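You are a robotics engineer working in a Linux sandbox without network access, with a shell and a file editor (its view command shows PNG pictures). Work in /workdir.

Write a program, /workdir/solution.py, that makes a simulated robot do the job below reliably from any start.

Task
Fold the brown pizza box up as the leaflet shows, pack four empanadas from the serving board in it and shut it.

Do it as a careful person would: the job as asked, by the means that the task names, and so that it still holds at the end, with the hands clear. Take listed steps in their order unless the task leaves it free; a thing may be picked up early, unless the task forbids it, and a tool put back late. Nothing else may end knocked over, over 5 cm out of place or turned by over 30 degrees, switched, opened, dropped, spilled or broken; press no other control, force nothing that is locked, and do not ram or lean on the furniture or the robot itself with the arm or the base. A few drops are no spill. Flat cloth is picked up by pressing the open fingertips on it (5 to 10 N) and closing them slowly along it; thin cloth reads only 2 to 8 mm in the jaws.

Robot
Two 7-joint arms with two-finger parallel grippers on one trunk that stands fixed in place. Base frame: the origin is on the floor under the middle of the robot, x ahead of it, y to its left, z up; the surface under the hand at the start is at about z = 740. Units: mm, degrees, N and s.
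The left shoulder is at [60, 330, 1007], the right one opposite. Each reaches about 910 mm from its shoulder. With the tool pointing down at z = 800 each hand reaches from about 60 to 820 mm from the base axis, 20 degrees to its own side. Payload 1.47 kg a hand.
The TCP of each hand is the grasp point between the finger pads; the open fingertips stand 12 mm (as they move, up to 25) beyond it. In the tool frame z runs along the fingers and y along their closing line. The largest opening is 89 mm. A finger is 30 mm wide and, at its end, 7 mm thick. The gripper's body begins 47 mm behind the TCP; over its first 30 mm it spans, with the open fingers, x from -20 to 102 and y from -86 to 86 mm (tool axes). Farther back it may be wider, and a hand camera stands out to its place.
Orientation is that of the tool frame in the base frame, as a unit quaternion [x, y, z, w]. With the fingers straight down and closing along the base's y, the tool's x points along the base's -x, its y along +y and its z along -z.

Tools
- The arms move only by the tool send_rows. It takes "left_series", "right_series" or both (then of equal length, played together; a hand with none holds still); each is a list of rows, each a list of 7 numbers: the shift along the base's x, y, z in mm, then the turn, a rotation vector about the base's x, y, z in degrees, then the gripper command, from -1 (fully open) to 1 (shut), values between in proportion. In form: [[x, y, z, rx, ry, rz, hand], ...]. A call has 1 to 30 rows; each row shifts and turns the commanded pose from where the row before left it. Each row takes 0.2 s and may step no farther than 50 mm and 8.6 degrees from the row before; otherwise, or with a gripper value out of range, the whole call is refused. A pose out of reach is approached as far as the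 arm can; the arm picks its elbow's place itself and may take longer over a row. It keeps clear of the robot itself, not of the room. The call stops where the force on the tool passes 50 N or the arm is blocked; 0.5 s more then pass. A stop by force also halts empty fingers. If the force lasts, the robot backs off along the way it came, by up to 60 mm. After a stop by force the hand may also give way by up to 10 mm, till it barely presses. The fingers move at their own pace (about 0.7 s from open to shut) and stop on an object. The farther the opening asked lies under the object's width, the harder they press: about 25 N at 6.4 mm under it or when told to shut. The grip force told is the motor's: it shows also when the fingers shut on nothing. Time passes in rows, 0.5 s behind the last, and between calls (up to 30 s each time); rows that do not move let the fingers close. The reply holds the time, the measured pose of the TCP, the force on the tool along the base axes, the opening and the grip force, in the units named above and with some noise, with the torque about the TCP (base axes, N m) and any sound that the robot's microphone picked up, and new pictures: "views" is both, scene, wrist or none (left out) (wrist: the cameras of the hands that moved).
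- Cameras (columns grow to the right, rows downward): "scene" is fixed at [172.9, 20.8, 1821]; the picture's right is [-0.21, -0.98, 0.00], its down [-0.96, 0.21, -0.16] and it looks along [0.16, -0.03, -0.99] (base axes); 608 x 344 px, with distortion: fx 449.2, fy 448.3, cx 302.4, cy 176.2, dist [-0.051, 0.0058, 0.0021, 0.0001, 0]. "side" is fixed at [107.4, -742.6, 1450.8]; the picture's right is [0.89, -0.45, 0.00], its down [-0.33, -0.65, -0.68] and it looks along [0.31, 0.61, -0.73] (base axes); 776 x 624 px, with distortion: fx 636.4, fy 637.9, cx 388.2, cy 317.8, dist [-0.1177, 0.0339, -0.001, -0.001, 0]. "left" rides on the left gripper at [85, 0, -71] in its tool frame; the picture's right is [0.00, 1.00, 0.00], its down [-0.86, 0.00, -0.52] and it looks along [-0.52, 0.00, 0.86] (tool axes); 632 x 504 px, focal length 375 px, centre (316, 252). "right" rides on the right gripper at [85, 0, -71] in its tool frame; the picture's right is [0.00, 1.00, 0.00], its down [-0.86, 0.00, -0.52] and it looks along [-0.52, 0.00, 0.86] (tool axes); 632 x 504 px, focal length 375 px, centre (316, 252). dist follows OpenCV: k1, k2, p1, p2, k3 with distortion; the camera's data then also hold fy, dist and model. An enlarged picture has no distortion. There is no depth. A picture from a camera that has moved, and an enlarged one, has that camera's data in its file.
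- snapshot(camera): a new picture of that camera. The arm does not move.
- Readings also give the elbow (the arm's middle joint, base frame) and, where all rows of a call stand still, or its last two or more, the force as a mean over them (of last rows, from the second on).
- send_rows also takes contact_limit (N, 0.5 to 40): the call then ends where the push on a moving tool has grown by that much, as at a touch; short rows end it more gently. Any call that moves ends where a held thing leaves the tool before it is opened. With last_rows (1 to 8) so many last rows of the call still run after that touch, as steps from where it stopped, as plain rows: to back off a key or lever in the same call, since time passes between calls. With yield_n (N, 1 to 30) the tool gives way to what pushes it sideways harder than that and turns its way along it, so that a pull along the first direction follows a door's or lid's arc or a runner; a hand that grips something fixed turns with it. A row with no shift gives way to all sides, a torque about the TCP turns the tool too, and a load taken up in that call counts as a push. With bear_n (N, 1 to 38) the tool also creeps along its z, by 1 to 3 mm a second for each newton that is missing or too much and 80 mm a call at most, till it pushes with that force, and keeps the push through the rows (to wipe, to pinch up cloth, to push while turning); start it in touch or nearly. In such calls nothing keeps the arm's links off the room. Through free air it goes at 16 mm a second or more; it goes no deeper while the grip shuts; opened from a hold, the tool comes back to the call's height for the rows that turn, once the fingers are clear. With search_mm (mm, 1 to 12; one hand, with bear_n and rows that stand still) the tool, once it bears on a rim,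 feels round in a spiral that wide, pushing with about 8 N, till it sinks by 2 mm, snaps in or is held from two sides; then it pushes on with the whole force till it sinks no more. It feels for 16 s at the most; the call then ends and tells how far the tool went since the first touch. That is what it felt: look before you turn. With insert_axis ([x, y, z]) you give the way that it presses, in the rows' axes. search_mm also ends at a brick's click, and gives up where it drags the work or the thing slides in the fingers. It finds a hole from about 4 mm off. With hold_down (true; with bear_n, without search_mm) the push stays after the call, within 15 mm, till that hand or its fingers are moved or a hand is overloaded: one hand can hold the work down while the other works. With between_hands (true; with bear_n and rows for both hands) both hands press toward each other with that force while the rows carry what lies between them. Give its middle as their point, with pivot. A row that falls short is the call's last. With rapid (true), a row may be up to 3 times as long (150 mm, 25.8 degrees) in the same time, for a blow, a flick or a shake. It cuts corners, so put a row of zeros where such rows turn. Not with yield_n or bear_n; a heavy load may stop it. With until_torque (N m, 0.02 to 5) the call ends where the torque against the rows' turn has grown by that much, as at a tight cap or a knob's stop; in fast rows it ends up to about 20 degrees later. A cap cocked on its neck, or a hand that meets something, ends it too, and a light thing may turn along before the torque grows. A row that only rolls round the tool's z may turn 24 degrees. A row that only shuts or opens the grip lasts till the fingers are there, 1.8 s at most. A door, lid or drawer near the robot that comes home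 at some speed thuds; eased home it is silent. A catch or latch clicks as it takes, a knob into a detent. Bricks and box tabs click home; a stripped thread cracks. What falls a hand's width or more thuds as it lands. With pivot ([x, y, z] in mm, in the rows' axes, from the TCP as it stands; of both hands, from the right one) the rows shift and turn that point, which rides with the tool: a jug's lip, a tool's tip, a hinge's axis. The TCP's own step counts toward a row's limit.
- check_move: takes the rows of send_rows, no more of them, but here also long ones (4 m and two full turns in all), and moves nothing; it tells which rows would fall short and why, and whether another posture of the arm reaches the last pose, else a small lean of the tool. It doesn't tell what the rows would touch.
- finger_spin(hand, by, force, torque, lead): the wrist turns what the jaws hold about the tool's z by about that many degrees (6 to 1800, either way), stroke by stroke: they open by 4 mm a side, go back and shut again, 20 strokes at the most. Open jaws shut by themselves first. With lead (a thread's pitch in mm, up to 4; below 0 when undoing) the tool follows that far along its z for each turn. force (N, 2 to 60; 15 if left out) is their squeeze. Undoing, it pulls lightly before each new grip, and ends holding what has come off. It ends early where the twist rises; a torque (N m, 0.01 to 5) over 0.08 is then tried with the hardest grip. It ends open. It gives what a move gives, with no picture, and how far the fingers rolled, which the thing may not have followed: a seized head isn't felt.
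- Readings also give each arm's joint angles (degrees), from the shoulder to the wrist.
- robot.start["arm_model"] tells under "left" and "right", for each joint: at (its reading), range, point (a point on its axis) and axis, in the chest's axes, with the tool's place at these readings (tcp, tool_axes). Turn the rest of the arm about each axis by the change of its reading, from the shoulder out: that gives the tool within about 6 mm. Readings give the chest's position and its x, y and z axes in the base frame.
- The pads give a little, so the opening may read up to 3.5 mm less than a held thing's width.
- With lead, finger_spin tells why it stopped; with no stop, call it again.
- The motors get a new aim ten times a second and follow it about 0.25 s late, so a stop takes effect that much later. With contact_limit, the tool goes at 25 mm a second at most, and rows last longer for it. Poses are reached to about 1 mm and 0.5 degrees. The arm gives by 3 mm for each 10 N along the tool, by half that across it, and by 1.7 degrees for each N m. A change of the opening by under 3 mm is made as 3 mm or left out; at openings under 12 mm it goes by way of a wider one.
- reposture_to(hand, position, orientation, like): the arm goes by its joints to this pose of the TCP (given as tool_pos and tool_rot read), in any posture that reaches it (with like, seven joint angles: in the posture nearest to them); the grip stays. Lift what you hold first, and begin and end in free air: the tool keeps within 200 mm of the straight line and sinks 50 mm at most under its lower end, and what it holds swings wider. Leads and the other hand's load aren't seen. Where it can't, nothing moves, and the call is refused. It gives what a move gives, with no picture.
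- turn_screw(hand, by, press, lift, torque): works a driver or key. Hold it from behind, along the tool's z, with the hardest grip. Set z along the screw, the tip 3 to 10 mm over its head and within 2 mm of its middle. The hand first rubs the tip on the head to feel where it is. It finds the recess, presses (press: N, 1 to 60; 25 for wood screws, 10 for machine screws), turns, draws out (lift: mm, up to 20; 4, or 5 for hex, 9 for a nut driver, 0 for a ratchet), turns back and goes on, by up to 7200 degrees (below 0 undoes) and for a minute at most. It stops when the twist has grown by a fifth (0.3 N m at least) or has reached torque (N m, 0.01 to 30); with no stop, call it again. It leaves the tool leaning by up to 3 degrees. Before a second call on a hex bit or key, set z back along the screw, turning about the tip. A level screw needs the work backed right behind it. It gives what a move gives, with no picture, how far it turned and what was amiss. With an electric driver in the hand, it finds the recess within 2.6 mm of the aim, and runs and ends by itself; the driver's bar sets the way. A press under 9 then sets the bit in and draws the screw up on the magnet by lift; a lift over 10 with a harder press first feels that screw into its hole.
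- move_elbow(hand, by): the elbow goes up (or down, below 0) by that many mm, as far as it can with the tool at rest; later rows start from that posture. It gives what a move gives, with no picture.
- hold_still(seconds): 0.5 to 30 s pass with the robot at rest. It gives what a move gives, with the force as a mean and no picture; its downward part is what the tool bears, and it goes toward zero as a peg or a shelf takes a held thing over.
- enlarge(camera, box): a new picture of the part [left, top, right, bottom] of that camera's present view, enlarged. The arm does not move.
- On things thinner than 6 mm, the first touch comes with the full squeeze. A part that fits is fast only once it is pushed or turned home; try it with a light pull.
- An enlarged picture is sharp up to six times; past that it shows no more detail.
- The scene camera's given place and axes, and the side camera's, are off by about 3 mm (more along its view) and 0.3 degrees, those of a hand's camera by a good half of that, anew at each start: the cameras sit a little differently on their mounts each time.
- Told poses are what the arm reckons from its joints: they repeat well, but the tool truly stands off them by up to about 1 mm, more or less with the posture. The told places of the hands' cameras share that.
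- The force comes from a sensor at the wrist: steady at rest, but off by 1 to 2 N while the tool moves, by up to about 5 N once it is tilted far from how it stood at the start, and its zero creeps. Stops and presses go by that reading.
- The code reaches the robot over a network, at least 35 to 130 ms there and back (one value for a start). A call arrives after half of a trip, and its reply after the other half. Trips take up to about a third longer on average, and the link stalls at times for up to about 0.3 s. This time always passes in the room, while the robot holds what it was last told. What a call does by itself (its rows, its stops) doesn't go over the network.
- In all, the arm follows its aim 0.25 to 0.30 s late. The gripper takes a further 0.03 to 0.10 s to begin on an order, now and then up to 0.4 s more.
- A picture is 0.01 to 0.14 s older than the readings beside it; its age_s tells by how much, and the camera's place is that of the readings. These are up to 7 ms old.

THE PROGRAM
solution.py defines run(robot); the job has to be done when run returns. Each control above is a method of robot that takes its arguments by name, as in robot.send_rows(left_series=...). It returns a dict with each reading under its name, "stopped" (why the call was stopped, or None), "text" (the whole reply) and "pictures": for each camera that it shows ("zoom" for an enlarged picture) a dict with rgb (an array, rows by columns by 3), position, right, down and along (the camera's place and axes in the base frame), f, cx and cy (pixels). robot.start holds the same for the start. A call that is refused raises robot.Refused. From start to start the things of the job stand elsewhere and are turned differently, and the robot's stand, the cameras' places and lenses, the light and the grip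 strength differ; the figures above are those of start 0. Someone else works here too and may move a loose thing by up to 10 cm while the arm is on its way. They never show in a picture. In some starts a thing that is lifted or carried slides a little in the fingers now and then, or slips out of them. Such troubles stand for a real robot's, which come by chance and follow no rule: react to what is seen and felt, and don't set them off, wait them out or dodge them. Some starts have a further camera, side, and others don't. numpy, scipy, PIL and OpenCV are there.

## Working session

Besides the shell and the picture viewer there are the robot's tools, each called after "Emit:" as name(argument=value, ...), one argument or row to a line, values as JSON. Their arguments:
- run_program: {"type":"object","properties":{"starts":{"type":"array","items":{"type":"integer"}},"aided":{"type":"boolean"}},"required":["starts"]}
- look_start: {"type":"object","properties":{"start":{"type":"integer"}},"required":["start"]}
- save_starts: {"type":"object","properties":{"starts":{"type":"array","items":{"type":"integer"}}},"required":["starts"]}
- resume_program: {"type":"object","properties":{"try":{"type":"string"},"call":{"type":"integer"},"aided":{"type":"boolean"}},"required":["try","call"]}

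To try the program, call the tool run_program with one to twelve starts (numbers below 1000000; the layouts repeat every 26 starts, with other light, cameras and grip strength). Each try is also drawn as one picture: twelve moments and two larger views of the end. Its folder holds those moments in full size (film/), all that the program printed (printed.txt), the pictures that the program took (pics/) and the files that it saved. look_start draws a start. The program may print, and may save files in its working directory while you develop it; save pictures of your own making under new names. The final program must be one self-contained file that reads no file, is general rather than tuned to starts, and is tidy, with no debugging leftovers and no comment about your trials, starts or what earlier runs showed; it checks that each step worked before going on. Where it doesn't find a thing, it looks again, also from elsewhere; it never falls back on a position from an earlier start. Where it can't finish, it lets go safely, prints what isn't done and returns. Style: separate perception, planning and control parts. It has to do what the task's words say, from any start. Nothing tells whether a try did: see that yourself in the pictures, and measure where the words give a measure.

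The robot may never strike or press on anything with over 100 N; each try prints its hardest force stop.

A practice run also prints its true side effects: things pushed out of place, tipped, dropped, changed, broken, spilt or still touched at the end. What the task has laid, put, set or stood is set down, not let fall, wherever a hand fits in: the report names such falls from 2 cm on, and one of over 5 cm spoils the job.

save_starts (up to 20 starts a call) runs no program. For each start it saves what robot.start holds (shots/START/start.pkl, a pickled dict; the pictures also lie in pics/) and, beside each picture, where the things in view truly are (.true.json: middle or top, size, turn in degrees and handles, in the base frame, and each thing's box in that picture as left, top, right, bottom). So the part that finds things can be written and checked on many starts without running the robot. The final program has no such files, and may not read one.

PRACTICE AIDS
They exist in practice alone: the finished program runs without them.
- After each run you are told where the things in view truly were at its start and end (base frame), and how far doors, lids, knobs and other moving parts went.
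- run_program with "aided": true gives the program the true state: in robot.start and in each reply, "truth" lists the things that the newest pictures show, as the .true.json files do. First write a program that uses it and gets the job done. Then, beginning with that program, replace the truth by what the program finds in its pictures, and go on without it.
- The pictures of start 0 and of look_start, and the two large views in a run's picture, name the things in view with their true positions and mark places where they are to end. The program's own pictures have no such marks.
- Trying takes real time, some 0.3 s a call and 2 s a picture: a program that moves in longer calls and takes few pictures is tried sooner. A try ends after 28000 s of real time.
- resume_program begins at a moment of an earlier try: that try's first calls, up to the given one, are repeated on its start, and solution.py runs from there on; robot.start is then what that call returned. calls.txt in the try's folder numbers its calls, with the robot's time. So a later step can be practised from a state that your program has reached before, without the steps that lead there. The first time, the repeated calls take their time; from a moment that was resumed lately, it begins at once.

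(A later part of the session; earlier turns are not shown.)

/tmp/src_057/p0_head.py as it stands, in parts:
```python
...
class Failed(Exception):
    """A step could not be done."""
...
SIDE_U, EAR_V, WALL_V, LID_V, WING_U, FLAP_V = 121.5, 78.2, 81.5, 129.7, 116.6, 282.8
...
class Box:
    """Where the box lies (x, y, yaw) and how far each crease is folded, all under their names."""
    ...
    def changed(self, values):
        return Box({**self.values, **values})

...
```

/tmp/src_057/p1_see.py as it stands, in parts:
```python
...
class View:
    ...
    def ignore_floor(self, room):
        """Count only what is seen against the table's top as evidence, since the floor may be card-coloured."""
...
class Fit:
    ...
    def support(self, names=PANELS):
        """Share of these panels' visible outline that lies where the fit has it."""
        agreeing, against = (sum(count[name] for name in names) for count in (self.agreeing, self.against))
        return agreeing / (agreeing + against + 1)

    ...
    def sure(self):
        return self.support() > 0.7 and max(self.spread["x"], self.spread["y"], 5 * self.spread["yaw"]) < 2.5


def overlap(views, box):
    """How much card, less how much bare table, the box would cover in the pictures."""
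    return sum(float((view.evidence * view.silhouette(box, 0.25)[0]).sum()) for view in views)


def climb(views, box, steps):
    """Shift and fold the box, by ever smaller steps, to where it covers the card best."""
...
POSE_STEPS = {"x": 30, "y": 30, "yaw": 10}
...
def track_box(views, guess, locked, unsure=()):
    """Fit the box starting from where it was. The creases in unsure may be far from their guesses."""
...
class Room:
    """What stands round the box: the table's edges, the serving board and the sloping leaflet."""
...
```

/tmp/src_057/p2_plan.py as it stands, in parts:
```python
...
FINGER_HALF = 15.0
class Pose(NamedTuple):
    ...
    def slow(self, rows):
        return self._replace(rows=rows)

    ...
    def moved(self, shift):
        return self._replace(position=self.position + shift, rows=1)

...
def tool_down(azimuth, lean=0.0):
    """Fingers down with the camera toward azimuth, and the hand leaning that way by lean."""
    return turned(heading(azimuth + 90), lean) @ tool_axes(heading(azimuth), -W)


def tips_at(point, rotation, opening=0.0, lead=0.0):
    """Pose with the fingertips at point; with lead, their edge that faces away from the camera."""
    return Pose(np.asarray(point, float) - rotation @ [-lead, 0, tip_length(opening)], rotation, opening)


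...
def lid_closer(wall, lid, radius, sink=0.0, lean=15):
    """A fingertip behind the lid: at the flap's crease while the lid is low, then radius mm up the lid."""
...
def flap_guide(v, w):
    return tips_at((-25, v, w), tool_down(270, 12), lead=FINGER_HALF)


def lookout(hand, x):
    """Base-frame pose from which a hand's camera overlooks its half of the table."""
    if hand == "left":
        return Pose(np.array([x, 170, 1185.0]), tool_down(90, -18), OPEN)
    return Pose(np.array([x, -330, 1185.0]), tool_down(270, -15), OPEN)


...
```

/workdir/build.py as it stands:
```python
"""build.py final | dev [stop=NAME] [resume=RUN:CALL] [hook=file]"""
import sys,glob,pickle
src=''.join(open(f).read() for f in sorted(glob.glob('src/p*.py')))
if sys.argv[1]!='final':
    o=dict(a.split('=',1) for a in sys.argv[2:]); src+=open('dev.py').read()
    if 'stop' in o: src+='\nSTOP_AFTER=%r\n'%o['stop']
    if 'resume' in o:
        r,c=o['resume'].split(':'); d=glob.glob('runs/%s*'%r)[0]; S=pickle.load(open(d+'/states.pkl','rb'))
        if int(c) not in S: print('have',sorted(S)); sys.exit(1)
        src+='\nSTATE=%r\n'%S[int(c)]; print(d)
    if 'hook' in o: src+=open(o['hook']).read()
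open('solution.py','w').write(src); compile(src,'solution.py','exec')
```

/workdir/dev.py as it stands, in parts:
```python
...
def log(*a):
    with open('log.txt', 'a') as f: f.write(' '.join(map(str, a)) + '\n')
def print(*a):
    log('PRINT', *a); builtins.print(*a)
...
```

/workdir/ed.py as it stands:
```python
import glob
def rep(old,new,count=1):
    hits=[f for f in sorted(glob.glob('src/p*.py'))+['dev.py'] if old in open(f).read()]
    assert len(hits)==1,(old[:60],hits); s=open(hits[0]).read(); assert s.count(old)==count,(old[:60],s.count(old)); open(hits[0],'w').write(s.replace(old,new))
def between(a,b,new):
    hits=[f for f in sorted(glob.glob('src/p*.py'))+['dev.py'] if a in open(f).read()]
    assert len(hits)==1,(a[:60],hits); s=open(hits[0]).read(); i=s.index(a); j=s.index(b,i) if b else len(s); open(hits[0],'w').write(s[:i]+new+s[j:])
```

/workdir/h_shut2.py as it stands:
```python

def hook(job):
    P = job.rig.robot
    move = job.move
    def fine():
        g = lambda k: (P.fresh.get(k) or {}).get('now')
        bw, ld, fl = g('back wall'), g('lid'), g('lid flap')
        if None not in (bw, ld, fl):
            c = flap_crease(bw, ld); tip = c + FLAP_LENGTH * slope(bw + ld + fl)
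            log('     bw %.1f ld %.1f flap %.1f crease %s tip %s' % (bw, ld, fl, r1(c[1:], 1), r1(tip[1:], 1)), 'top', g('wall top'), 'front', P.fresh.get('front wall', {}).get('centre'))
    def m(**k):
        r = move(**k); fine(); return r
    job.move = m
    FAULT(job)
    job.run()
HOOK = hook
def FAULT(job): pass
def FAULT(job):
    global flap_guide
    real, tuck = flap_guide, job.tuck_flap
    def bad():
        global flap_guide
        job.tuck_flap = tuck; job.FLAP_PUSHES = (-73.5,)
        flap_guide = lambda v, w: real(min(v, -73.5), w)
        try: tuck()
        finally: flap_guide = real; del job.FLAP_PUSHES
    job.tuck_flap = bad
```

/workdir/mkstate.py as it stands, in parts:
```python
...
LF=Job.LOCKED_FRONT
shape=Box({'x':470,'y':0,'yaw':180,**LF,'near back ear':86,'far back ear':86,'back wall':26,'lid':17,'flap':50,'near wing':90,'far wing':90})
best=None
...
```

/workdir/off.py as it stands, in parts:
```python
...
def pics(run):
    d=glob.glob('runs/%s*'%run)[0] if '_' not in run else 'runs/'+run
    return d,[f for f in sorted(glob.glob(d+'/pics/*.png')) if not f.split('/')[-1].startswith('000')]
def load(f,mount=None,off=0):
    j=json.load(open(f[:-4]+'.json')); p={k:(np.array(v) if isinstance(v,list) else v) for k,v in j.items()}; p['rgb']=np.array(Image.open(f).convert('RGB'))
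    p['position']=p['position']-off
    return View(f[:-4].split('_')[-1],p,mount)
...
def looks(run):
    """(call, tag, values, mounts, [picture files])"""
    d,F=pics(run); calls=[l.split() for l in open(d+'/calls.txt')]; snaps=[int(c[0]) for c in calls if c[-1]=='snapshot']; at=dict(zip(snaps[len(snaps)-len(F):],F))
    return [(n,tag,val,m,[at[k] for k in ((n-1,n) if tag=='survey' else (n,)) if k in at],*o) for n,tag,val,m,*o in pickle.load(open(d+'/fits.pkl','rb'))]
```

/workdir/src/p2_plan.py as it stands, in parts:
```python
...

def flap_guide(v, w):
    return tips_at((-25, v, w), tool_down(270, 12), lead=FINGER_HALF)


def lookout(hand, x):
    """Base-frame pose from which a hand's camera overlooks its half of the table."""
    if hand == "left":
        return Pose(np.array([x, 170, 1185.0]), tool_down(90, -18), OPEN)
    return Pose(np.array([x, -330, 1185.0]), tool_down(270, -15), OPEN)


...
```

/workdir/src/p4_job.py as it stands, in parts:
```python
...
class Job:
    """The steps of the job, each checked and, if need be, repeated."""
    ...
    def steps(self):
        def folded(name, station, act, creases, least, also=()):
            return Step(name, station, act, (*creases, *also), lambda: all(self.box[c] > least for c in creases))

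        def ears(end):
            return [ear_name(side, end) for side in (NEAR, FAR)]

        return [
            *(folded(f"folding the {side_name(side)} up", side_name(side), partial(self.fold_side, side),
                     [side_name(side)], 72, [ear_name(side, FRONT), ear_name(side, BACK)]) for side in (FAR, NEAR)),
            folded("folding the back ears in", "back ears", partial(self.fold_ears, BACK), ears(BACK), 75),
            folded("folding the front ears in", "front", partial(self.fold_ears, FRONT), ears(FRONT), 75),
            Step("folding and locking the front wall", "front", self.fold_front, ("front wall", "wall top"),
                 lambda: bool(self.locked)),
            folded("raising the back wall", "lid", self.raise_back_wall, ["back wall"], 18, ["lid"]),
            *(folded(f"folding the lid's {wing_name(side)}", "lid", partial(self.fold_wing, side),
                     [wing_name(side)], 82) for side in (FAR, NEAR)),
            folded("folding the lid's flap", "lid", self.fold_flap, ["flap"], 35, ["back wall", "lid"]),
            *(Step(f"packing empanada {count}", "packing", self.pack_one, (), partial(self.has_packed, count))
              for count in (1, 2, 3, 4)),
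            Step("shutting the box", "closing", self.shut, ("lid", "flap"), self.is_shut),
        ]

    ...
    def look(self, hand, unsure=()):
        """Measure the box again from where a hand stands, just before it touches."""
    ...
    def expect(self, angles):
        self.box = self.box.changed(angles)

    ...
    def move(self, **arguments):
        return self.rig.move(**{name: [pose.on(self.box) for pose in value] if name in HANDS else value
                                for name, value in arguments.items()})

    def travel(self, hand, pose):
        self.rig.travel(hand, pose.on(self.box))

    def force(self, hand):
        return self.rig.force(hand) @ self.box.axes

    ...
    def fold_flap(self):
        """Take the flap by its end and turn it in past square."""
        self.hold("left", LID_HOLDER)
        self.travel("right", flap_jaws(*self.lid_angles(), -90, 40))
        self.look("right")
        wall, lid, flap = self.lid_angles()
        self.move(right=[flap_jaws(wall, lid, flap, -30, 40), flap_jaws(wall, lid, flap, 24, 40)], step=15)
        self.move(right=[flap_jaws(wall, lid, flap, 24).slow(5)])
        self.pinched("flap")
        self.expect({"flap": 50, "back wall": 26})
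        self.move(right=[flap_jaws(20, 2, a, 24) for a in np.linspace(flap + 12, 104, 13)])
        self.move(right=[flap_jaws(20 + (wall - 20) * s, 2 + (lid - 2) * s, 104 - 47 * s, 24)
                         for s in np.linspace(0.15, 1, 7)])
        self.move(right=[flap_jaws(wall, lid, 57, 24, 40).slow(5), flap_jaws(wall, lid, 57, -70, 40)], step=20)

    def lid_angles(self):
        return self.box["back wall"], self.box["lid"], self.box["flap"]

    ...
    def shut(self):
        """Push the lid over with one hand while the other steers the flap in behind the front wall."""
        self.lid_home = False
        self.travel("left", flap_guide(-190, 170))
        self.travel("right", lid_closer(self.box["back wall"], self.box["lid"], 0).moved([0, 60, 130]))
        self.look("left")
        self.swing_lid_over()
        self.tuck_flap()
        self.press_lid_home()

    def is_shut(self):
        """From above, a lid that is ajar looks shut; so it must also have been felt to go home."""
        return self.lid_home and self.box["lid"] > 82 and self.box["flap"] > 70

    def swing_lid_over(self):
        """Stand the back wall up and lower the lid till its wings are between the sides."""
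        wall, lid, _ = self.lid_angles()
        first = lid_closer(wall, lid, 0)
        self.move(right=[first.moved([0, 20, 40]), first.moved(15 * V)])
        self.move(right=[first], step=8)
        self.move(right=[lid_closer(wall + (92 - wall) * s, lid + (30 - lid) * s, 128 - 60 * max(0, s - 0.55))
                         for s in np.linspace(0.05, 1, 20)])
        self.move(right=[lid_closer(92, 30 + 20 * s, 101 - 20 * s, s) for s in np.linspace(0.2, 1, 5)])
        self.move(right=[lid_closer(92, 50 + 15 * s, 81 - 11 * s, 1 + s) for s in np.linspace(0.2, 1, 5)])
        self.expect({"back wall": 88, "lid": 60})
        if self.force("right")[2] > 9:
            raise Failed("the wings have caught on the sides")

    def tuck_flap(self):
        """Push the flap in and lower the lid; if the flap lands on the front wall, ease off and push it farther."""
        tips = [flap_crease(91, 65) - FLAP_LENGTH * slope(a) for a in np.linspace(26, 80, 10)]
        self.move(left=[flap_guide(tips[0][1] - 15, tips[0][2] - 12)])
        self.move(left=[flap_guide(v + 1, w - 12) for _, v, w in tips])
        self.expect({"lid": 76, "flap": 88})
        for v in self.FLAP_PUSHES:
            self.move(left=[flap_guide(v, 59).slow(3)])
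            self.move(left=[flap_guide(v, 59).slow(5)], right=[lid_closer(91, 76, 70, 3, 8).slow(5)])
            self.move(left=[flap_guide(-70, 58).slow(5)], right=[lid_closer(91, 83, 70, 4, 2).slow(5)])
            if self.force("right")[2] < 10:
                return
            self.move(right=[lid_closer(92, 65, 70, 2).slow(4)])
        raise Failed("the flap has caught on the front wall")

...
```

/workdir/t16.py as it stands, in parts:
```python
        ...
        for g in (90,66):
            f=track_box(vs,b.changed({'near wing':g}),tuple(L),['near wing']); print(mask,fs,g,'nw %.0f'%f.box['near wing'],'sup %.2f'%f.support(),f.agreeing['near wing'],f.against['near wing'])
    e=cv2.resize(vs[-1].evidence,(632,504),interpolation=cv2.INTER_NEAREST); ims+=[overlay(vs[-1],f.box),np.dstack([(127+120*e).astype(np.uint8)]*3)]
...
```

```bash
cd /workdir
cat > t20.py <<'E'
from off import *
LF=Job.LOCKED_FRONT
base={**LF,'near back ear':86,'far back ear':86,'near wing':90,'far wing':90}
SHUT={'back wall':88,'lid':92,'flap':88}; SPRUNG={'back wall':50,'lid':44,'flap':50}
U3=('back wall','lid','flap')
def show(tag,v,box):
    for name,post in (('shut',SHUT),('sprung',SPRUNG)):
        f=track_box(v,box.changed(post),tuple(LF),U3); b=f.box
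        print(tag,'%-6s'%name,'-> %.1f %.1f %.1f bw %.0f ld %.0f fl %.0f'%tuple(b[k] for k in ('x','y','yaw',*U3)),'sup %.2f'%f.support(),f.sure(),'ov %.0f sprung %.0f'%(overlap(v,b),overlap(v,b.changed(SPRUNG))))
for run in sorted(glob.glob('runs/057_*')):
    d,F=pics(run[5:]); 
    def pair(fs): return [load(f) for f in fs]
    # box pose from the last survey with the lid open
    ls=[i for i in range(len(F)-3) if 'left' in F[i] and 'right' in F[i+1] and int(F[i+1].split('/')[-1][:3])-int(F[i].split('/')[-1][:3])==1]
    v0=pair(F[ls[-1]:ls[-1]+2]); shape=Box({'x':470,'y':0,'yaw':188,**base,'back wall':26,'lid':17,'flap':50})
    b=max((shape.changed({'x':x,'y':y}) for x in range(330,600,40) for y in range(-250,20,40)),key=partial(overlap,v0))
    b=track_box(v0,track_box(v0,climb(v0,b,POSE_STEPS),tuple(LF)).box,tuple(LF)).box
    v=pair(F[-2:]); room=Room(v0,b)
    for w in v: w.ignore_floor(room)
    show(run[-3:],v,b)
    if run.endswith('149'): room149=room
for n,tag,val,m,fs,*o in looks('062_start149'):
    if tag=='survey' and n>400:
        d,F=pics('062_start149'); L=[i for i in range(len(F)-1) if 'left' in F[i] and 'right' in F[i+1]]
        i=L[-2] if n<430 else L[-1]; v=[load(f) for f in F[i:i+2]]
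        for w in v: w.ignore_floor(room149)
        show('062:%d'%n,v,Box({'x':429.4,'y':-160.2 if n<430 else -175,'yaw':184,**base}))
E
python3 t20.py
```

```text
130 shut   -> 381.7 -200.8 188.0 bw 90 ld 91 fl 88 sup 1.00 True ov 2043 sprung 1564
130 sprung -> 381.7 -200.9 187.9 bw 90 ld 90 fl 80 sup 1.00 True ov 2043 sprung 1566
131 shut   -> 388.9 -189.4 183.7 bw 88 ld 91 fl 88 sup 1.00 True ov 2054 sprung 1609
131 sprung -> 389.2 -188.9 183.7 bw 89 ld 83 fl 82 sup 1.00 True ov 2049 sprung 1610
133 shut   -> 391.6 -194.0 188.1 bw 88 ld 91 fl 88 sup 1.00 True ov 2061 sprung 1565
133 sprung -> 391.6 -193.6 188.1 bw 89 ld 84 fl 79 sup 1.00 True ov 2051 sprung 1564
135 shut   -> 455.7 -75.1 184.6 bw 88 ld 92 fl 91 sup 1.00 True ov 1968 sprung 767
135 sprung -> 455.6 -75.1 184.7 bw 88 ld 91 fl 80 sup 1.00 True ov 1967 sprung 777
137 shut   -> 359.3 -212.8 187.7 bw 89 ld 91 fl 88 sup 1.00 True ov 2069 sprung 1626
137 sprung -> 359.2 -212.5 187.6 bw 91 ld 82 fl 79 sup 1.00 True ov 2066 sprung 1620
139 shut   -> 390.1 -194.4 186.9 bw 88 ld 91 fl 88 sup 1.00 True ov 2071 sprung 1626
139 sprung -> 390.2 -194.1 186.9 bw 89 ld 84 fl 79 sup 1.00 True ov 2069 sprung 1632
141 shut   -> 384.7 -194.2 187.6 bw 88 ld 93 fl 88 sup 1.00 True ov 2039 sprung 1588
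141 sprung -> 384.8 -193.8 187.6 bw 89 ld 84 fl 79 sup 1.00 True ov 2036 sprung 1586
143 shut   -> 380.4 -171.8 191.1 bw 88 ld 91 fl 88 sup 1.00 True ov 2009 sprung 1443
143 sprung -> 380.4 -171.9 191.1 bw 88 ld 93 fl 80 sup 1.00 True ov 2011 sprung 1444
146 shut   -> 392.3 -199.7 187.7 bw 88 ld 91 fl 88 sup 1.00 True ov 2081 sprung 1635
146 sprung -> 392.4 -199.8 187.7 bw 88 ld 95 fl 80 sup 1.00 True ov 2079 sprung 1634
149 shut   -> 433.1 -159.3 183.3 bw 88 ld 90 fl 88 sup 0.98 True ov 2058 sprung 1499
149 sprung -> 433.2 -158.6 183.3 bw 87 ld 79 fl 81 sup 1.00 True ov 2074 sprung 1516
152 shut   -> 391.0 -193.7 188.0 bw 90 ld 91 fl 88 sup 1.00 True ov 2044 sprung 1598
152 sprung -> 391.0 -193.7 188.0 bw 90 ld 98 fl 76 sup 1.00 True ov 2044 sprung 1600
155 shut   -> 363.2 -213.5 188.4 bw 90 ld 91 fl 88 sup 1.00 True ov 2058 sprung 1610
155 sprung -> 363.2 -213.6 188.4 bw 90 ld 93 fl 97 sup 1.00 True ov 2058 sprung 1612
062:416 shut   -> 427.6 -174.2 184.0 bw 49 ld 45 fl 77 sup 1.00 True ov 2409 sprung 2407
062:416 sprung -> 427.5 -174.0 184.0 bw 49 ld 45 fl 73 sup 1.00 True ov 2406 sprung 2407
062:442 shut   -> 438.7 -52.5 166.1 bw 45 ld 39 fl 86 sup 1.00 True ov 2928 sprung 2879
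062:442 sprung -> 439.1 -53.0 166.1 bw 45 ld 38 fl 79 sup 1.00 True ov 2930 sprung 2880
```

```bash
cd /workdir && PYTHONPATH=. python3 - <<'E'
from ed import *
rep('''self.shut, ("lid", "flap"), self.is_shut),''','''self.shut, ("back wall", "lid", "flap"), self.is_shut),''')
rep('''        self.travel("left", flap_guide(-190, 170))
        self.travel("right", lid_closer(self.box["back wall"], self.box["lid"], 0).moved([0, 60, 130]))
        self.look("left")
        self.swing_lid_over()
''','''        wall, lid = min(self.box["back wall"], 26), min(self.box["lid"], 17)
        self.travel("left", flap_guide(-190, 170))
        self.travel("right", lid_closer(wall, lid, 0).moved([0, 60, 130]))
        self.look("left")
        self.swing_lid_over(wall, lid)
''')
rep('''        return self.lid_home and self.box["lid"] > 82 and self.box["flap"] > 70
''','''        wall, lid, flap = self.lid_angles()
        return self.lid_home and wall > 78 and lid > 82 and flap > 70
''')
rep('''    def swing_lid_over(self):
        """Stand the back wall up and lower the lid till its wings are between the sides."""
        wall, lid, _ = self.lid_angles()
''','''    def swing_lid_over(self, wall, lid):
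        """From these angles on, stand the back wall up and lower the lid till its wings are between the sides."""
''')
E
python3 build.py dev resume=057_start149:386 hook=h_shut2.py
```

```text
runs/057_start149
```

Emit:
resume_program(
  try="057_start149",
  call=386,
  aided=true,
)

```text
start 149: the program ran to its end; ended at 1036 s after 182 calls; force stops 0; side effects: emp board was pushed out of place; picture: runs/063_start149/film.png
truly, at the start (base frame, mm): brown pizza box middle [427.0, -194.0, 741.0], turned -176.0 degrees; empanada middle [566.0, 108.0, 766.0], turned -102.0 degrees; brown pizza box inside top [427.0, -195.0, 743.0], turned -176.0 degrees; empanada middle [641.0, 92.0, 766.0], turned -95.0 degrees; empanada middle [490.0, 108.0, 766.0], turned -93.0 degrees; empanada middle [717.0, 88.0, 766.0], turned -100.0 degrees; serving board middle [601.0, 99.0, 746.0], turned -97.0 degrees; brown pizza box inner wall middle [416.0, -34.0, 741.0], turned to -0.0 degrees (shut 90.0, open 0.0); brown pizza box wall top middle [418.0, -61.0, 741.0], turned to -0.0 degrees (shut 90.0, open 0.0); brown pizza box front wall middle [420.0, -88.0, 741.0], turned to -0.0 degrees (shut 90.0, open 0.0); brown pizza box back wall middle [435.0, -299.0, 741.0], turned to -0.0 degrees (shut 90.0, open 0.0); brown pizza box left front ear middle [565.0, -76.0, 741.0], turned to -0.0 degrees (shut 90.0, open 0.0); brown pizza box right side middle [282.0, -204.0, 741.0], turned to 0.0 degrees (shut 90.0, open 0.0); brown pizza box left side middle [573.0, -183.0, 741.0], turned to 0.0 degrees (shut 90.0, open 0.0); brown pizza box right front ear middle [274.0, -97.0, 741.0], turned to -0.0 degrees (shut 90.0, open 0.0); brown pizza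 box right back ear middle [290.0, -309.0, 741.0], turned to 0.0 degrees (shut 90.0, open 0.0)
truly, at the end (base frame, mm): brown pizza box middle [446.0, 74.0, 741.0], turned 159.0 degrees; empanada middle [508.0, 76.0, 757.0], turned -21.0 degrees; brown pizza box inside top [445.0, 73.0, 743.0], turned 159.0 degrees; empanada middle [400.0, 111.0, 757.0], turned -17.0 degrees; empanada middle [484.0, 13.0, 757.0], turned -18.0 degrees; empanada middle [380.0, 48.0, 757.0], turned -17.0 degrees; brown pizza box lid flap middle [416.0, -3.0, 938.0], turned to 64.7 degrees (shut 90.0, open 0.0); brown pizza box lid middle [407.0, -25.0, 855.0], turned to 44.5 degrees (shut 90.0, open 0.0); brown pizza box right lid wing middle [304.0, 35.0, 856.0], turned to 87.5 degrees (shut 90.0, open 0.0); brown pizza box left lid wing middle [523.0, -51.0, 856.0], turned to 87.8 degrees (shut 90.0, open 0.0); brown pizza box wall top middle [474.0, 147.0, 790.0], turned to 83.7 degrees (shut 90.0, open 0.0); brown pizza box front wall middle [475.0, 150.0, 766.0], turned to 89.4 degrees (shut 90.0, open 0.0); brown pizza box inner wall middle [473.0, 144.0, 767.0], turned to 95.4 degrees (shut 90.0, open 0.0); brown pizza box back wall middle [410.0, -16.0, 760.0], turned to 49.7 degrees (shut 90.0, open 0.0); brown pizza box right side middle [333.0, 118.0, 766.0], turned to 90.4 degrees (shut 90.0, open 0.0); brown pizza box right back ear middle [329.0, 34.0, 765.0], turned to 87.3 degrees (shut 90.0, open 0.0)
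truly, parts that move: brown pizza box inner wall turns from 90 (shut) to 0 (open) degrees: -0 at the start, -0 to 96.9 on the way, 95.4 at the end; brown pizza box wall top turns from 90 (shut) to 0 (open) degrees: -0 at the start, -0 to 83.8 on the way, 83.7 at the end; brown pizza box front wall turns from 90 (shut) to 0 (open) degrees: -0 at the start, -0 to 89.6 on the way, 89.4 at the end; brown pizza box back wall turns from 90 (shut) to 0 (open) degrees: -0 at the start, -0 to 90.5 on the way, 49.7 at the end; brown pizza box left front ear turns from 90 (shut) to 0 (open) degrees: -0 at the start, -0 to -0 on the way, -0 at the end; brown pizza box right side turns from 90 (shut) to 0 (open) degrees: 0 at the start, 0 to 90.4 on the way, 90.4 at the end; brown pizza box left side turns from 90 (shut) to 0 (open) degrees: 0 at the start, 0 to 90.5 on the way, 90.5 at the end; brown pizza box right front ear turns from 90 (shut) to 0 (open) degrees: -0 at the start, -0 to 89.6 on the way, 89.6 at the end
Trouble with shutting the box: the flap has caught on the front wall
Trouble with shutting the box: the wings have caught on the sides
Trouble with shutting the box: the pictures don't show it done
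Trouble with shutting the box: the wings have caught on the sides
Trouble with shutting the box: the wings have caught on the sides
Trouble with shutting the box: the wings have caught on the sides
Not done: shutting the box
```

```bash
cd /workdir; sed -n '/PRINT Trouble/,$p' runs/063_start149/log.txt | cut -c1-170 | sed 's/ o0.0//g' | grep -v travel | head -75; cp /tmp/solution_057.py solution.py
```

```text
PRINT Trouble with shutting the box: the flap has caught on the front wall
409 t777 send*11 let_go<hook |l [-24 -103 193] F[-1 0 -0] o14.0 flap=49 lid=76 
410 t784 send*11 let_go<hook |r [25 48 211] F[-0 -0 1] o14.0 nbe=87 bw=55 lid=49 
  416 survey box(427.5 -172.1 184.2) nbe=87 fbe=87 nw=90 fw=90 flap=52 bw=49 lid=45 TRUE(428.0 -174.0 184.0) || nbe=86 fbe=88 nw=90 fw=90 flap=49 bw=49 lid=44
  422 look box(427.2 -173.2 184.3) nbe=87 fbe=87 nw=90 fw=89 flap=52 bw=47 lid=44 TRUE(428.0 -174.0 184.0) || nw=90 fw=90 flap=49 lid=44
424 t800 send*5 m<swing_lid_over<shut<hook |r [25 260 98] F[-0 -0 0] nbe=86 fbe=88 bw=49 
     bw 49.3 ld 44.4 flap 48.8 crease [103.1 190.8] tip [71.3 215.2] top 83.4 front [422.0, -92.0, 766.0]
425 t801 send*2 m<swing_lid_over<shut<hook |r [25 245 98] F[0 -0 1] 
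     bw 49.3 ld 44.4 flap 48.8 crease [103.1 190.8] tip [71.3 215.2] top 83.4 front [422.0, -92.0, 766.0]
426 t806 send*20 m<swing_lid_over<shut<hook |r [24 42 134] F[-0 1 4] nbe=92 fbe=92 fw=89 bw=69 lid=58 
     bw 69.1 ld 58.4 flap 48.7 crease [5.5 168.0] tip [-34.4 170.6] top 83.4 front None
427 t807 send*5 m<swing_lid_over<shut<hook |r [25 31 97] F[1 1 4] nbe=94 fbe=94 nw=89 bw=70 
     bw 70.2 ld 58.0 flap 48.6 crease [3.1 167.2] tip [-36.8 169.4] top 83.4 front None
428 t809 send*5 m<swing_lid_over<shut<hook |r [22 31 78] F[1 4 12] nbe=95 fbe=96 nw=88 fw=88 bw=71 
     bw 71.2 ld 57.9 flap 48.6 crease [0.5 165.9] tip [-39.5 167.5] top 83.4 front [428.0, -40.0, 766.0]
PRINT Trouble with shutting the box: the wings have caught on the sides
429 t812 send*11 let_go<hook |l [-25 -220 304] F[-1 -0 -0] o14.0 nbe=99 fbe=101 fw=87 bw=74 
430 t816 send*11 let_go<hook |r [26 48 211] F[0 0 1] o13.6 nbe=86 fbe=88 flap=48 bw=49 lid=44 
  436 survey box(427.5 -120.8 179.8) nbe=86 fbe=86 nw=90 fw=88 flap=35 bw=50 lid=116 TRUE(427.0 -121.0 180.0) || fbe=88 nw=88 fw=87 flap=48 bw=49 lid=44
  442 look box(426.9 -120.7 179.9) nbe=86 fbe=86 nw=90 fw=88 flap=35 bw=52 lid=119 TRUE(427.0 -121.0 180.0) || nw=88 fw=87 flap=48 lid=44
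444 t832 send*5 m<swing_lid_over<shut<hook |r [25 261 97] F[-0 -0 1] nbe=86 bw=49 
     bw 49.4 ld 44.4 flap 48.5 crease [102.7 190.9] tip [71.1 215.3] top 83.4 front [428.0, -39.0, 766.0]
445 t833 send*2 m<swing_lid_over<shut<hook |r [25 246 97] F[0 -0 1] fbe=88 
     bw 49.4 ld 44.4 flap 48.5 crease [102.7 190.9] tip [71.1 215.3] top 83.4 front [428.0, -39.0, 766.0]
446 t838 send*20 m<swing_lid_over<shut<hook |r [25 43 134] F[0 2 5] nbe=92 fbe=92 bw=69 lid=58 
     bw 69.2 ld 58.4 flap 48.5 crease [5.2 167.9] tip [-34.7 170.6] top 83.4 front None
447 t840 send*5 m<swing_lid_over<shut<hook |r [24 32 101] F[1 4 12] nbe=96 fbe=97 nw=87 fw=86 bw=71 
     bw 70.9 ld 58.1 flap 48.4 crease [0.9 166.0] tip [-39.0 167.8] top 83.4 front None
448 t841 send*5 m<swing_lid_over<shut<hook |r [25 30 74] F[0 1 4] nbe=102 fbe=102 nw=84 fw=85 bw=75 
     bw 74.6 ld 57.5 flap 48.4 crease [-8.3 161.6] tip [-48.3 161.2] top 83.4 front None
449 t843 send*3 m<tuck_flap<shut<hook |l [-26 -125 81] F[-1 -0 -0] nbe=101 fbe=89 lid=57 
     bw 74.8 ld 57.4 flap 48.4 crease [-8.7 161.4] tip [-48.7 161.0] top 83.4 front [443.0, 12.0, 766.0]
450 t846 send*10 m<tuck_flap<shut<hook |l [-25 -83 58] F[-0 -5 0] nbe=88 flap=94 bw=73 lid=52 
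     bw 73.2 ld 52.0 flap 94.1 crease [7.2 172.7] tip [-23.8 147.4] top 83.4 front [445.0, 14.0, 766.0]
451 t847 send*3 m<tuck_flap<shut<hook |l [-25 -77 57] F[0 -6 2] flap=101 lid=51 
     bw 72.8 ld 51.2 flap 100.6 crease [10.1 174.5] tip [-18.3 146.4] top 83.4 front [446.0, 14.0, 766.0]
452 t848 send*5 m<tuck_flap<shut<hook |l [-27 -81 55] F[-3 -10 -2] |r [22 33 75] F[11 19 33] flap=100 lid=52 
     bw 72.9 ld 52.2 flap 100.1 crease [7.6 172.8] tip [-20.5 144.4] top 83.4 front [448.0, 16.0, 766.0]
453 t850 send*5 m<tuck_flap<shut<hook |l [-28 -87 60] F[-1 -8 6] |r [19 30 64] F[-1 13 22] nbe=90 flap=106 bw=90 lid=32 
     bw 90.5 ld 31.8 flap 105.7 crease [-0.7 179.1] tip [-27.5 149.4] top 83.4 front [448.0, 16.0, 766.0]
454 t852 send*4 m<tuck_flap<shut<hook |r [26 32 71] F[1 3 1] nbe=89 flap=93 bw=77 lid=46 
     bw 77.3 ld 46.4 flap 93.4 crease [7.1 175.9] tip [-24.8 151.8] top 83.4 front [448.0, 16.0, 766.0]
455 t853 send*3 m<tuck_flap<shut<hook |l [-27 -70 60] F[-1 -7 5] nbe=88 flap=102 bw=71 lid=48 
     bw 71.0 ld 47.8 flap 101.6 crease [23.4 181.2] tip [-7.0 155.3] top 83.4 front [452.0, 18.0, 766.0]
456 t854 send*5 m<tuck_flap<shut<hook |l [-25 -69 57] F[-1 -3 2] |r [26 30 63] F[2 6 6] nbe=86 fbe=88 flap=100 bw=45 lid=68 
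     bw 44.9 ld 68.2 flap 100.3 crease [55.6 176.3] tip [22.2 154.3] top 83.4 front [453.0, 45.0, 766.0]
457 t857 send*5 m<tuck_flap<shut<hook |l [-25 -85 56] F[-1 -1 1] |r [24 28 56] F[-0 4 6] nbe=85 flap=75 bw=41 lid=74 
     bw 40.9 ld 74.3 flap 74.7 crease [52.7 171.6] tip [13.3 164.7] top 83.4 front [454.0, 51.0, 766.0]
458 t859 send*10 m<press_lid_home<shut<hook |l [-27 -61 101] F[1 -14 3] nbe=86 fw=84 flap=66 bw=48 lid=56 
     bw 48.4 ld 56.1 flap 65.5 crease [75.2 185.8] tip [35.8 192.7] top 83.4 front [458.0, 52.0, 766.0]
459 t864 send*19 m<press_lid_home<shut<hook |l [-27 -56 57] F[1 -8 8] nbe=85 flap=117 bw=41 lid=68 
     bw 40.7 ld 67.9 flap 116.8 crease [69.2 178.0] tip [41.1 149.6] top 83.4 front [458.0, 52.0, 766.0]
460 t866 send*11 m<press_lid_home<shut<hook |l [-25 -165 176] F[-1 0 -0] |r [25 150 190] F[0 -0 0] flap=65 bw=49 lid=42 
     bw 49.2 ld 41.6 flap 65.3 crease [110.9 191.1] tip [74.3 207.3] top 83.4 front [457.0, 52.0, 766.0]
  466 survey box(444.8 -26.8 171.5) nbe=86 fbe=86 nw=88 fw=84 flap=40 bw=48 lid=43 TRUE(445.0 -29.0 171.0) || nw=84 fw=84 flap=65 lid=42
PRINT Trouble with shutting the box: the pictures don't show it done
  471 survey box(445.0 -27.3 171.4) nbe=86 fbe=85 nw=89 fw=84 flap=65 bw=48 lid=42 TRUE(445.0 -29.0 171.0) || nw=84 fw=84 flap=65 lid=42
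  SLIDE to 440.0 -30.0 176.0
  475 look box(445.7 -28.2 171.6) nbe=86 fbe=85 nw=86 fw=84 flap=65 bw=50 lid=41 TRUE(445.0 -29.0 171.0) || nbe=86 nw=84 fw=84 flap=65 lid=42
477 t883 send*3 m<approach<slide<place<hoo |l [15 -77 95] F[-0 -1 -0] o29.5 bw=49 
     bw 49.2 ld 41.6 flap 65.3 crease [110.9 191.1] tip [74.3 207.3] top 83.4 front [457.0, 52.0, 766.0]
478 t887 send*14 m<approach<slide<place<hoo |l [15 -78 29] F[0 -0 0] o29.5 fbe=88 
479 t890 send*15 slide<place<hook |l [25 -73 26] F[-2 1 0] o9.7 
480 t893 send*9 slide<place<hook |l [15 -78 156] F[-1 -0 0] o30.0 nw=84 fw=84 flap=65 
  485 survey box(438.1 -29.9 175.3) nbe=86 fbe=85 nw=90 fw=84 flap=64 bw=48 lid=43 TRUE(438.0 -31.0 175.0) || nw=84 fw=84 flap=65 lid=42
  491 look box(437.7 -30.9 175.2) nbe=86 fbe=85 nw=87 fw=85 flap=64 bw=49 lid=43 TRUE(438.0 -31.0 175.0) || nw=84 fw=84 flap=65 lid=42
493 t906 send*5 m<swing_lid_over<shut<hook |r [24 260 98] F[-0 -0 1] nbe=86 bw=49 
     bw 48.6 ld 41.6 flap 65.2 crease [112.8 190.8] tip [76.5 207.4] top 83.6 front [445.0, 50.0, 766.0]
494 t908 send*2 m<swing_lid_over<shut<hook |r [25 245 98] F[-0 -0 0] fbe=88 
     bw 48.6 ld 41.6 flap 65.2 crease [112.8 190.8] tip [76.5 207.4] top 83.6 front [445.0, 50.0, 766.0]
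495 t912 send*20 m<swing_lid_over<shut<hook |r [24 42 135] F[1 3 5] nbe=92 fbe=92 bw=70 lid=58 
     bw 69.8 ld 58.4 flap 65.1 crease [3.5 167.1] tip [-35.5 157.8] top 83.6 front None
496 t914 send*5 m<swing_lid_over<shut<hook |r [24 30 100] F[1 2 7] nbe=95 fbe=95 bw=72 
     bw 71.5 ld 58.0 flap 65.0 crease [-0.6 165.3] tip [-39.3 155.3] top 83.6 front None
497 t915 send*5 m<swing_lid_over<shut<hook |r [19 29 91] F[6 12 34] nbe=99 fbe=99 nw=85 fw=85 bw=74 
```

```bash
cd /workdir && PYTHONPATH=. python3 - <<'E'
from ed import *
rep('''def flap_guide(v, w):''','''def lid_swing(wall, lid):
    """The stages of a fingertip's way that stands the back wall up and then lowers the lid to 65 degrees.

    A lid that has been swung before folds too easily, so it is pushed close to its crease.
    """
    if wall + lid < 75:
        return [[lid_closer(wall, lid, 0)],
                [lid_closer(wall + (92 - wall) * s, lid + (30 - lid) * s, 128 - 60 * max(0, s - 0.55))
                 for s in np.linspace(0.05, 1, 20)],
                [lid_closer(92, 30 + 20 * s, 101 - 20 * s, s) for s in np.linspace(0.2, 1, 5)],
                [lid_closer(92, 50 + 15 * s, 81 - 11 * s, 1 + s) for s in np.linspace(0.2, 1, 5)]]
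    return [[lid_closer(45, 45, 8)],
            [lid_closer(45 + 49 * s, 45 + 7 * s, 8) for s in np.linspace(0.1, 1, 10)],
            [lid_closer(94, 52 + 10 * s, 8 + 27 * s, 3 * s) for s in np.linspace(0.2, 1, 5)],
            [lid_closer(94 - 2 * s, 62 + 3 * s, 35 + 35 * s, 3 - s) for s in np.linspace(0.2, 1, 5)]]


def flap_guide(v, w):''')
between('''        wall, lid = min(self.box["back wall"], 26)''','''        self.tuck_flap()''','''        (first,), *stages = lid_swing(self.box["back wall"], self.box["lid"])
        self.travel("left", flap_guide(-190, 170))
        self.travel("right", first.moved([0, 60, 130]))
        self.look("left")
        self.move(right=[first.moved([0, 20, 40]), first.moved(15 * V)])
        self.move(right=[first], step=8)
        self.expect({"back wall": 90, "lid": 68})
        for stage in stages:
            self.move(right=stage)
            if self.force("right")[2] > 11:
                raise Failed("the lid's wings have caught")
        self.look("left")
''')
between('''    def swing_lid_over(''','''    def tuck_flap(''','')
rep('''self.expect({"lid": 76, "flap": 88})''','''self.expect({"back wall": 88, "lid": 76, "flap": 88})''')
E
sed -n '/# Shutting/,$p' src/p4_job.py
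cat >> h_shut2.py <<'E'
_tb = track_box
def track_box(*a, **k):
    f = _tb(*a, **k); log('   support %.2f against %d agree %d' % (f.support(), sum(f.against.values()), sum(f.agreeing.values()))); return f
Job.TRIES = 2
E
python3 build.py dev resume=057_start149:386 hook=h_shut2.py
```

```text
    # Shutting

    FLAP_PUSHES = -60, -53, -46

    def shut(self):
        """Push the lid over with one hand while the other steers the flap in behind the front wall."""
        self.lid_home = False
        (first,), *stages = lid_swing(self.box["back wall"], self.box["lid"])
        self.travel("left", flap_guide(-190, 170))
        self.travel("right", first.moved([0, 60, 130]))
        self.look("left")
        self.move(right=[first.moved([0, 20, 40]), first.moved(15 * V)])
        self.move(right=[first], step=8)
        self.expect({"back wall": 90, "lid": 68})
        for stage in stages:
            self.move(right=stage)
            if self.force("right")[2] > 11:
                raise Failed("the lid's wings have caught")
        self.look("left")
        self.tuck_flap()
        self.press_lid_home()

    def is_shut(self):
        """From above, a lid that is ajar looks shut; so it must also have been felt to go home."""
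        wall, lid, flap = self.lid_angles()
        return self.lid_home and wall > 78 and lid > 82 and flap > 70

    def tuck_flap(self):
        """Push the flap in and lower the lid; if the flap lands on the front wall, ease off and push it farther."""
        tips = [flap_crease(91, 65) - FLAP_LENGTH * slope(a) for a in np.linspace(26, 80, 10)]
        self.move(left=[flap_guide(tips[0][1] - 15, tips[0][2] - 12)])
        self.move(left=[flap_guide(v + 1, w - 12) for _, v, w in tips])
        self.expect({"back wall": 88, "lid": 76, "flap": 88})
        for v in self.FLAP_PUSHES:
            self.move(left=[flap_guide(v, 59).slow(3)])
            self.move(left=[flap_guide(v, 59).slow(5)], right=[lid_closer(91, 76, 70, 3, 8).slow(5)])
            self.move(left=[flap_guide(-70, 58).slow(5)], right=[lid_closer(91, 83, 70, 4, 2).slow(5)])
            if self.force("right")[2] < 10:
                return
            self.move(right=[lid_closer(92, 65, 70, 2).slow(4)])
        raise Failed("the flap has caught on the front wall")

    def press_lid_home(self):
        """Press the lid's front edge down, feeling whether it gets level with the walls."""
        press = presser(-25, -55, 270, 12, 0, w=50)
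        self.move(left=[flap_guide(-90, 62), flap_guide(-90, 110), press.moved(47 * W)], step=15)
        self.move(left=[press], step=2.5, contact_limit=8)
        self.lid_home = self.rig.tip_height("left") < 58
        self.move(left=[press.moved(47 * W), flap_guide(-150, 180)],
                  right=[tips_at((25, 30, 100), tool_down(90)), tips_at((25, 150, 190), tool_down(90))], step=20)
        if not self.lid_home:
            raise Failed("the lid won't go home")
        self.expect({"lid": 92})


def run(robot):
    Job(robot).run()
runs/057_start149
```

Emit:
resume_program(
  try="057_start149",
  call=386,
  aided=true,
)

```text
start 149: the program ran to its end; ended at 818 s after 49 calls; force stops 0; side effects: none; picture: runs/064_start149/film.png
truly, at the start (base frame, mm): brown pizza box middle [427.0, -194.0, 741.0], turned -176.0 degrees; empanada middle [566.0, 108.0, 766.0], turned -102.0 degrees; brown pizza box inside top [427.0, -195.0, 743.0], turned -176.0 degrees; empanada middle [641.0, 92.0, 766.0], turned -95.0 degrees; empanada middle [490.0, 108.0, 766.0], turned -93.0 degrees; empanada middle [717.0, 88.0, 766.0], turned -100.0 degrees; serving board middle [601.0, 99.0, 746.0], turned -97.0 degrees; brown pizza box inner wall middle [416.0, -34.0, 741.0], turned to -0.0 degrees (shut 90.0, open 0.0); brown pizza box wall top middle [418.0, -61.0, 741.0], turned to -0.0 degrees (shut 90.0, open 0.0); brown pizza box front wall middle [420.0, -88.0, 741.0], turned to -0.0 degrees (shut 90.0, open 0.0); brown pizza box back wall middle [435.0, -299.0, 741.0], turned to -0.0 degrees (shut 90.0, open 0.0); brown pizza box left front ear middle [565.0, -76.0, 741.0], turned to -0.0 degrees (shut 90.0, open 0.0);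 brown pizza box right side middle [282.0, -204.0, 741.0], turned to 0.0 degrees (shut 90.0, open 0.0); brown pizza box left side middle [573.0, -183.0, 741.0], turned to 0.0 degrees (shut 90.0, open 0.0); brown pizza box right front ear middle [274.0, -97.0, 741.0], turned to -0.0 degrees (shut 90.0, open 0.0); brown pizza box right back ear middle [290.0, -309.0, 741.0], turned to 0.0 degrees (shut 90.0, open 0.0)
truly, at the end (base frame, mm): brown pizza box middle [430.0, -131.0, 741.0], turned 179.0 degrees; empanada middle [486.0, -106.0, 757.0], turned -1.0 degrees; brown pizza box inside top [430.0, -133.0, 743.0], turned 179.0 degrees; empanada middle [379.0, -104.0, 757.0], turned -1.0 degrees; empanada middle [485.0, -170.0, 757.0], turned -2.0 degrees; empanada middle [378.0, -169.0, 757.0], turned 0.0 degrees; brown pizza box lid flap middle [428.0, -217.0, 943.0], turned to 48.6 degrees (shut 90.0, open 0.0); brown pizza box lid middle [427.0, -239.0, 855.0], turned to 44.3 degrees (shut 90.0, open 0.0); brown pizza box right lid wing middle [311.0, -217.0, 856.0], turned to 90.0 degrees (shut 90.0, open 0.0); brown pizza box left lid wing middle [545.0, -223.0, 856.0], turned to 89.7 degrees (shut 90.0, open 0.0); brown pizza box wall top middle [432.0, -53.0, 790.0], turned to 83.5 degrees (shut 90.0, open 0.0); brown pizza box front wall middle [432.0, -50.0, 766.0], turned to 89.4 degrees (shut 90.0, open 0.0); brown pizza box inner wall middle [432.0, -57.0, 767.0], turned to 95.6 degrees (shut 90.0, open 0.0); brown pizza box back wall middle [428.0, -229.0, 760.0], turned to 49.7 degrees (shut 90.0, open 0.0); brown pizza box right back ear middle [333.0, -209.0, 766.0], turned to 86.0 degrees (shut 90.0, open 0.0); serving board middle [601.0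, 99.0, 746.0], turned -97.0 degrees
truly, parts that move: brown pizza box inner wall turns from 90 (shut) to 0 (open) degrees: -0 at the start, -0 to 96.4 on the way, 95.6 at the end; brown pizza box wall top turns from 90 (shut) to 0 (open) degrees: -0 at the start, -0 to 83.5 on the way, 83.5 at the end; brown pizza box front wall turns from 90 (shut) to 0 (open) degrees: -0 at the start, -0 to 89.4 on the way, 89.4 at the end; brown pizza box back wall turns from 90 (shut) to 0 (open) degrees: -0 at the start, -0 to 90.5 on the way, 49.7 at the end; brown pizza box left front ear turns from 90 (shut) to 0 (open) degrees: -0 at the start, -0 to -0 on the way, -0 at the end; brown pizza box right side turns from 90 (shut) to 0 (open) degrees: 0 at the start, 0 to 88.9 on the way, 88.9 at the end; brown pizza box left side turns from 90 (shut) to 0 (open) degrees: 0 at the start, 0 to 88.9 on the way, 88.9 at the end; brown pizza box right front ear turns from 90 (shut) to 0 (open) degrees: -0 at the start, -0 to -0 on the way, -0 at the end
Trouble with shutting the box: the flap has caught on the front wall
Trouble with shutting the box: the box isn't as expected
Not done: shutting the box
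```

```bash
cd /workdir; grep -E "support|look|survey box" runs/064_start149/log.txt | cut -c1-120 | head -6; sed -n '/PRINT Trouble/,$p' runs/064_start149/log.txt | cut -c1-150 | sed 's/ o0.0//g' | grep -v travel | head -50; cp /tmp/solution_057.py solution.py
```

```text
   support 1.00 against 1 agree 584
  390 survey box(429.9 -159.2 183.8) nbe=86 fbe=86 nw=89 fw=89 flap=51 bw=23 lid=17 TRUE(430.0 -161.0 184.0) || nbe=85 f
   support 0.99 against 0 agree 162
  396 look box(429.4 -160.2 183.9) nbe=87 fbe=87 nw=89 fw=90 flap=51 bw=23 lid=17 TRUE(430.0 -161.0 184.0) || nw=90 fw=9
   support 1.00 against 0 agree 212
  403 look box(429.4 -160.0 184.0) nbe=87 fbe=86 nw=89 fw=90 flap=51 bw=91 lid=68 || nbe=90 fbe=90 nw=90 flap=48 bw=90 l
PRINT Trouble with shutting the box: the flap has caught on the front wall
411 t777 send*11 let_go<hook |l [-24 -103 193] F[-1 0 -0] o13.6 flap=49 lid=77 
412 t785 send*11 let_go<hook |r [25 47 210] F[-0 -0 1] o14.0 nbe=87 bw=56 lid=49 
   support 1.00 against 0 agree 550
  418 survey box(427.9 -173.2 184.1) nbe=87 fbe=86 nw=90 fw=90 flap=77 bw=49 lid=45 TRUE(428.0 -175.0 184.0) || nbe=86 fbe=88 nw=90 fw=90 flap=49 bw=5
   support 0.99 against 0 agree 159
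  424 look box(427.6 -174.2 184.2) nbe=87 fbe=86 nw=90 fw=89 flap=77 bw=48 lid=44 TRUE(428.0 -175.0 184.0) || nbe=86 fbe=88 nw=90 fw=90 flap=49 bw=50 
426 t801 send*5 m<shut<hook |r [26 147 40] F[0 -0 1] 
     bw 49.7 ld 44.3 flap 48.8 crease [102.0 191.0] tip [70.1 215.2] top 83.5 front [422.0, -93.0, 766.0]
427 t802 send*2 m<shut<hook |r [26 131 40] F[-0 -0 0] 
     bw 50.3 ld 44.3 flap 48.8 crease [100.0 191.2] tip [67.9 215.0] top 83.5 front None
428 t805 send*10 m<shut<hook |r [25 87 53] F[0 1 4] nbe=89 fbe=89 bw=84 lid=52 
     bw 83.7 ld 51.8 flap 48.8 crease [-22.4 156.7] tip [-62.3 153.7] top 83.5 front None
429 t806 send*5 m<shut<hook |r [26 60 59] F[-0 1 1] bw=79 
     bw 78.7 ld 51.5 flap 48.8 crease [-7.9 165.7] tip [-47.9 166.4] top 83.5 front None
430 t808 send*5 m<shut<hook |r [25 30 73] F[0 1 1] bw=83 lid=53 
     bw 83.4 ld 53.0 flap 48.7 crease [-23.8 155.0] tip [-63.7 151.4] top 83.5 front None
   support 0.06 against 121 agree 8
  431 look box(427.6 -174.2 184.2) nbe=87 fbe=86 nw=90 fw=89 flap=77 bw=90 lid=68 || nbe=89 fbe=89 nw=90 fw=90 flap=49 bw=83 lid=53
PRINT Trouble with shutting the box: the box isn't as expected
433 t812 send*11 let_go<hook |l [-26 -220 305] F[-1 0 -1] o14.0 lid=54 
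434 t815 send*11 let_go<hook |r [25 48 211] F[0 -0 0] o13.6 nbe=86 fbe=88 bw=50 lid=44 
435 t818 send*11 let_go<hook |r [26 66 348] F[0 -0 1] o28.0 
PRINT Not done: shutting the box
```

```bash
cd /workdir && PYTHONPATH=. python3 - <<'E'
from ed import *
between('''def lid_swing(wall, lid):''','''def lookout(hand, x):''','''def flap_guide(v, w):
    return tips_at((-25, v, w), tool_down(270, 12), lead=FINGER_HALF)


FRONT_LOOKOUT = flap_guide(-190, 170)


def lid_swing(wall, lid):
    """A pose behind the lid, and the moves from there that stand the back wall up and lower the lid to 65 degrees.

    A lid that has been swung before folds too easily. It is pushed close to its crease,
    while the other hand backs the front wall.
    """
    if wall + lid < 75:
        return lid_closer(wall, lid, 0), [
            {"right": [lid_closer(wall + (92 - wall) * s, lid + (30 - lid) * s, 128 - 60 * max(0, s - 0.55))
                       for s in np.linspace(0.05, 1, 20)]},
            {"right": [lid_closer(92, 30 + 20 * s, 101 - 20 * s, s) for s in np.linspace(0.2, 1, 5)]},
            {"right": [lid_closer(92, 50 + 15 * s, 81 - 11 * s, 1 + s) for s in np.linspace(0.2, 1, 5)]}]
    backing = tips_at((25, -WALL_V - 1, 22), tool_down(270, 25), lead=FINGER_HALF)
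    return lid_closer(45, 45, 8), [
        {"left": [backing.moved([0, -20, 40]), backing.slow(4)]},
        {"right": [lid_closer(45 + 49 * s, 45 + 7 * s, 8) for s in np.linspace(0.1, 1, 10)]},
        {"right": [lid_closer(94, 52 + 10 * s, 8 + 27 * s, 3 * s) for s in np.linspace(0.2, 1, 5)]},
        {"right": [lid_closer(94 - 2 * s, 62 + 3 * s, 35 + 35 * s, 3 - s) for s in np.linspace(0.2, 1, 5)]},
        {"left": [backing.moved([0, -40, 20]), FRONT_LOOKOUT]}]


''')
rep('''(first,), *stages = lid_swing(''','''first, stages = lid_swing(''')
rep('''        self.travel("left", flap_guide(-190, 170))''','''        self.travel("left", FRONT_LOOKOUT)''')
rep('''            self.move(right=stage)
            if self.force("right")[2] > 11:''','''            self.move(**stage)
            if self.force("right")[2] > 15:''')
E
grep -n "def flap_guide" src/*.py; python3 build.py dev resume=057_start149:386 hook=h_shut2.py
```

```text
src/p2_plan.py:167:def flap_guide(v, w):
runs/057_start149
```

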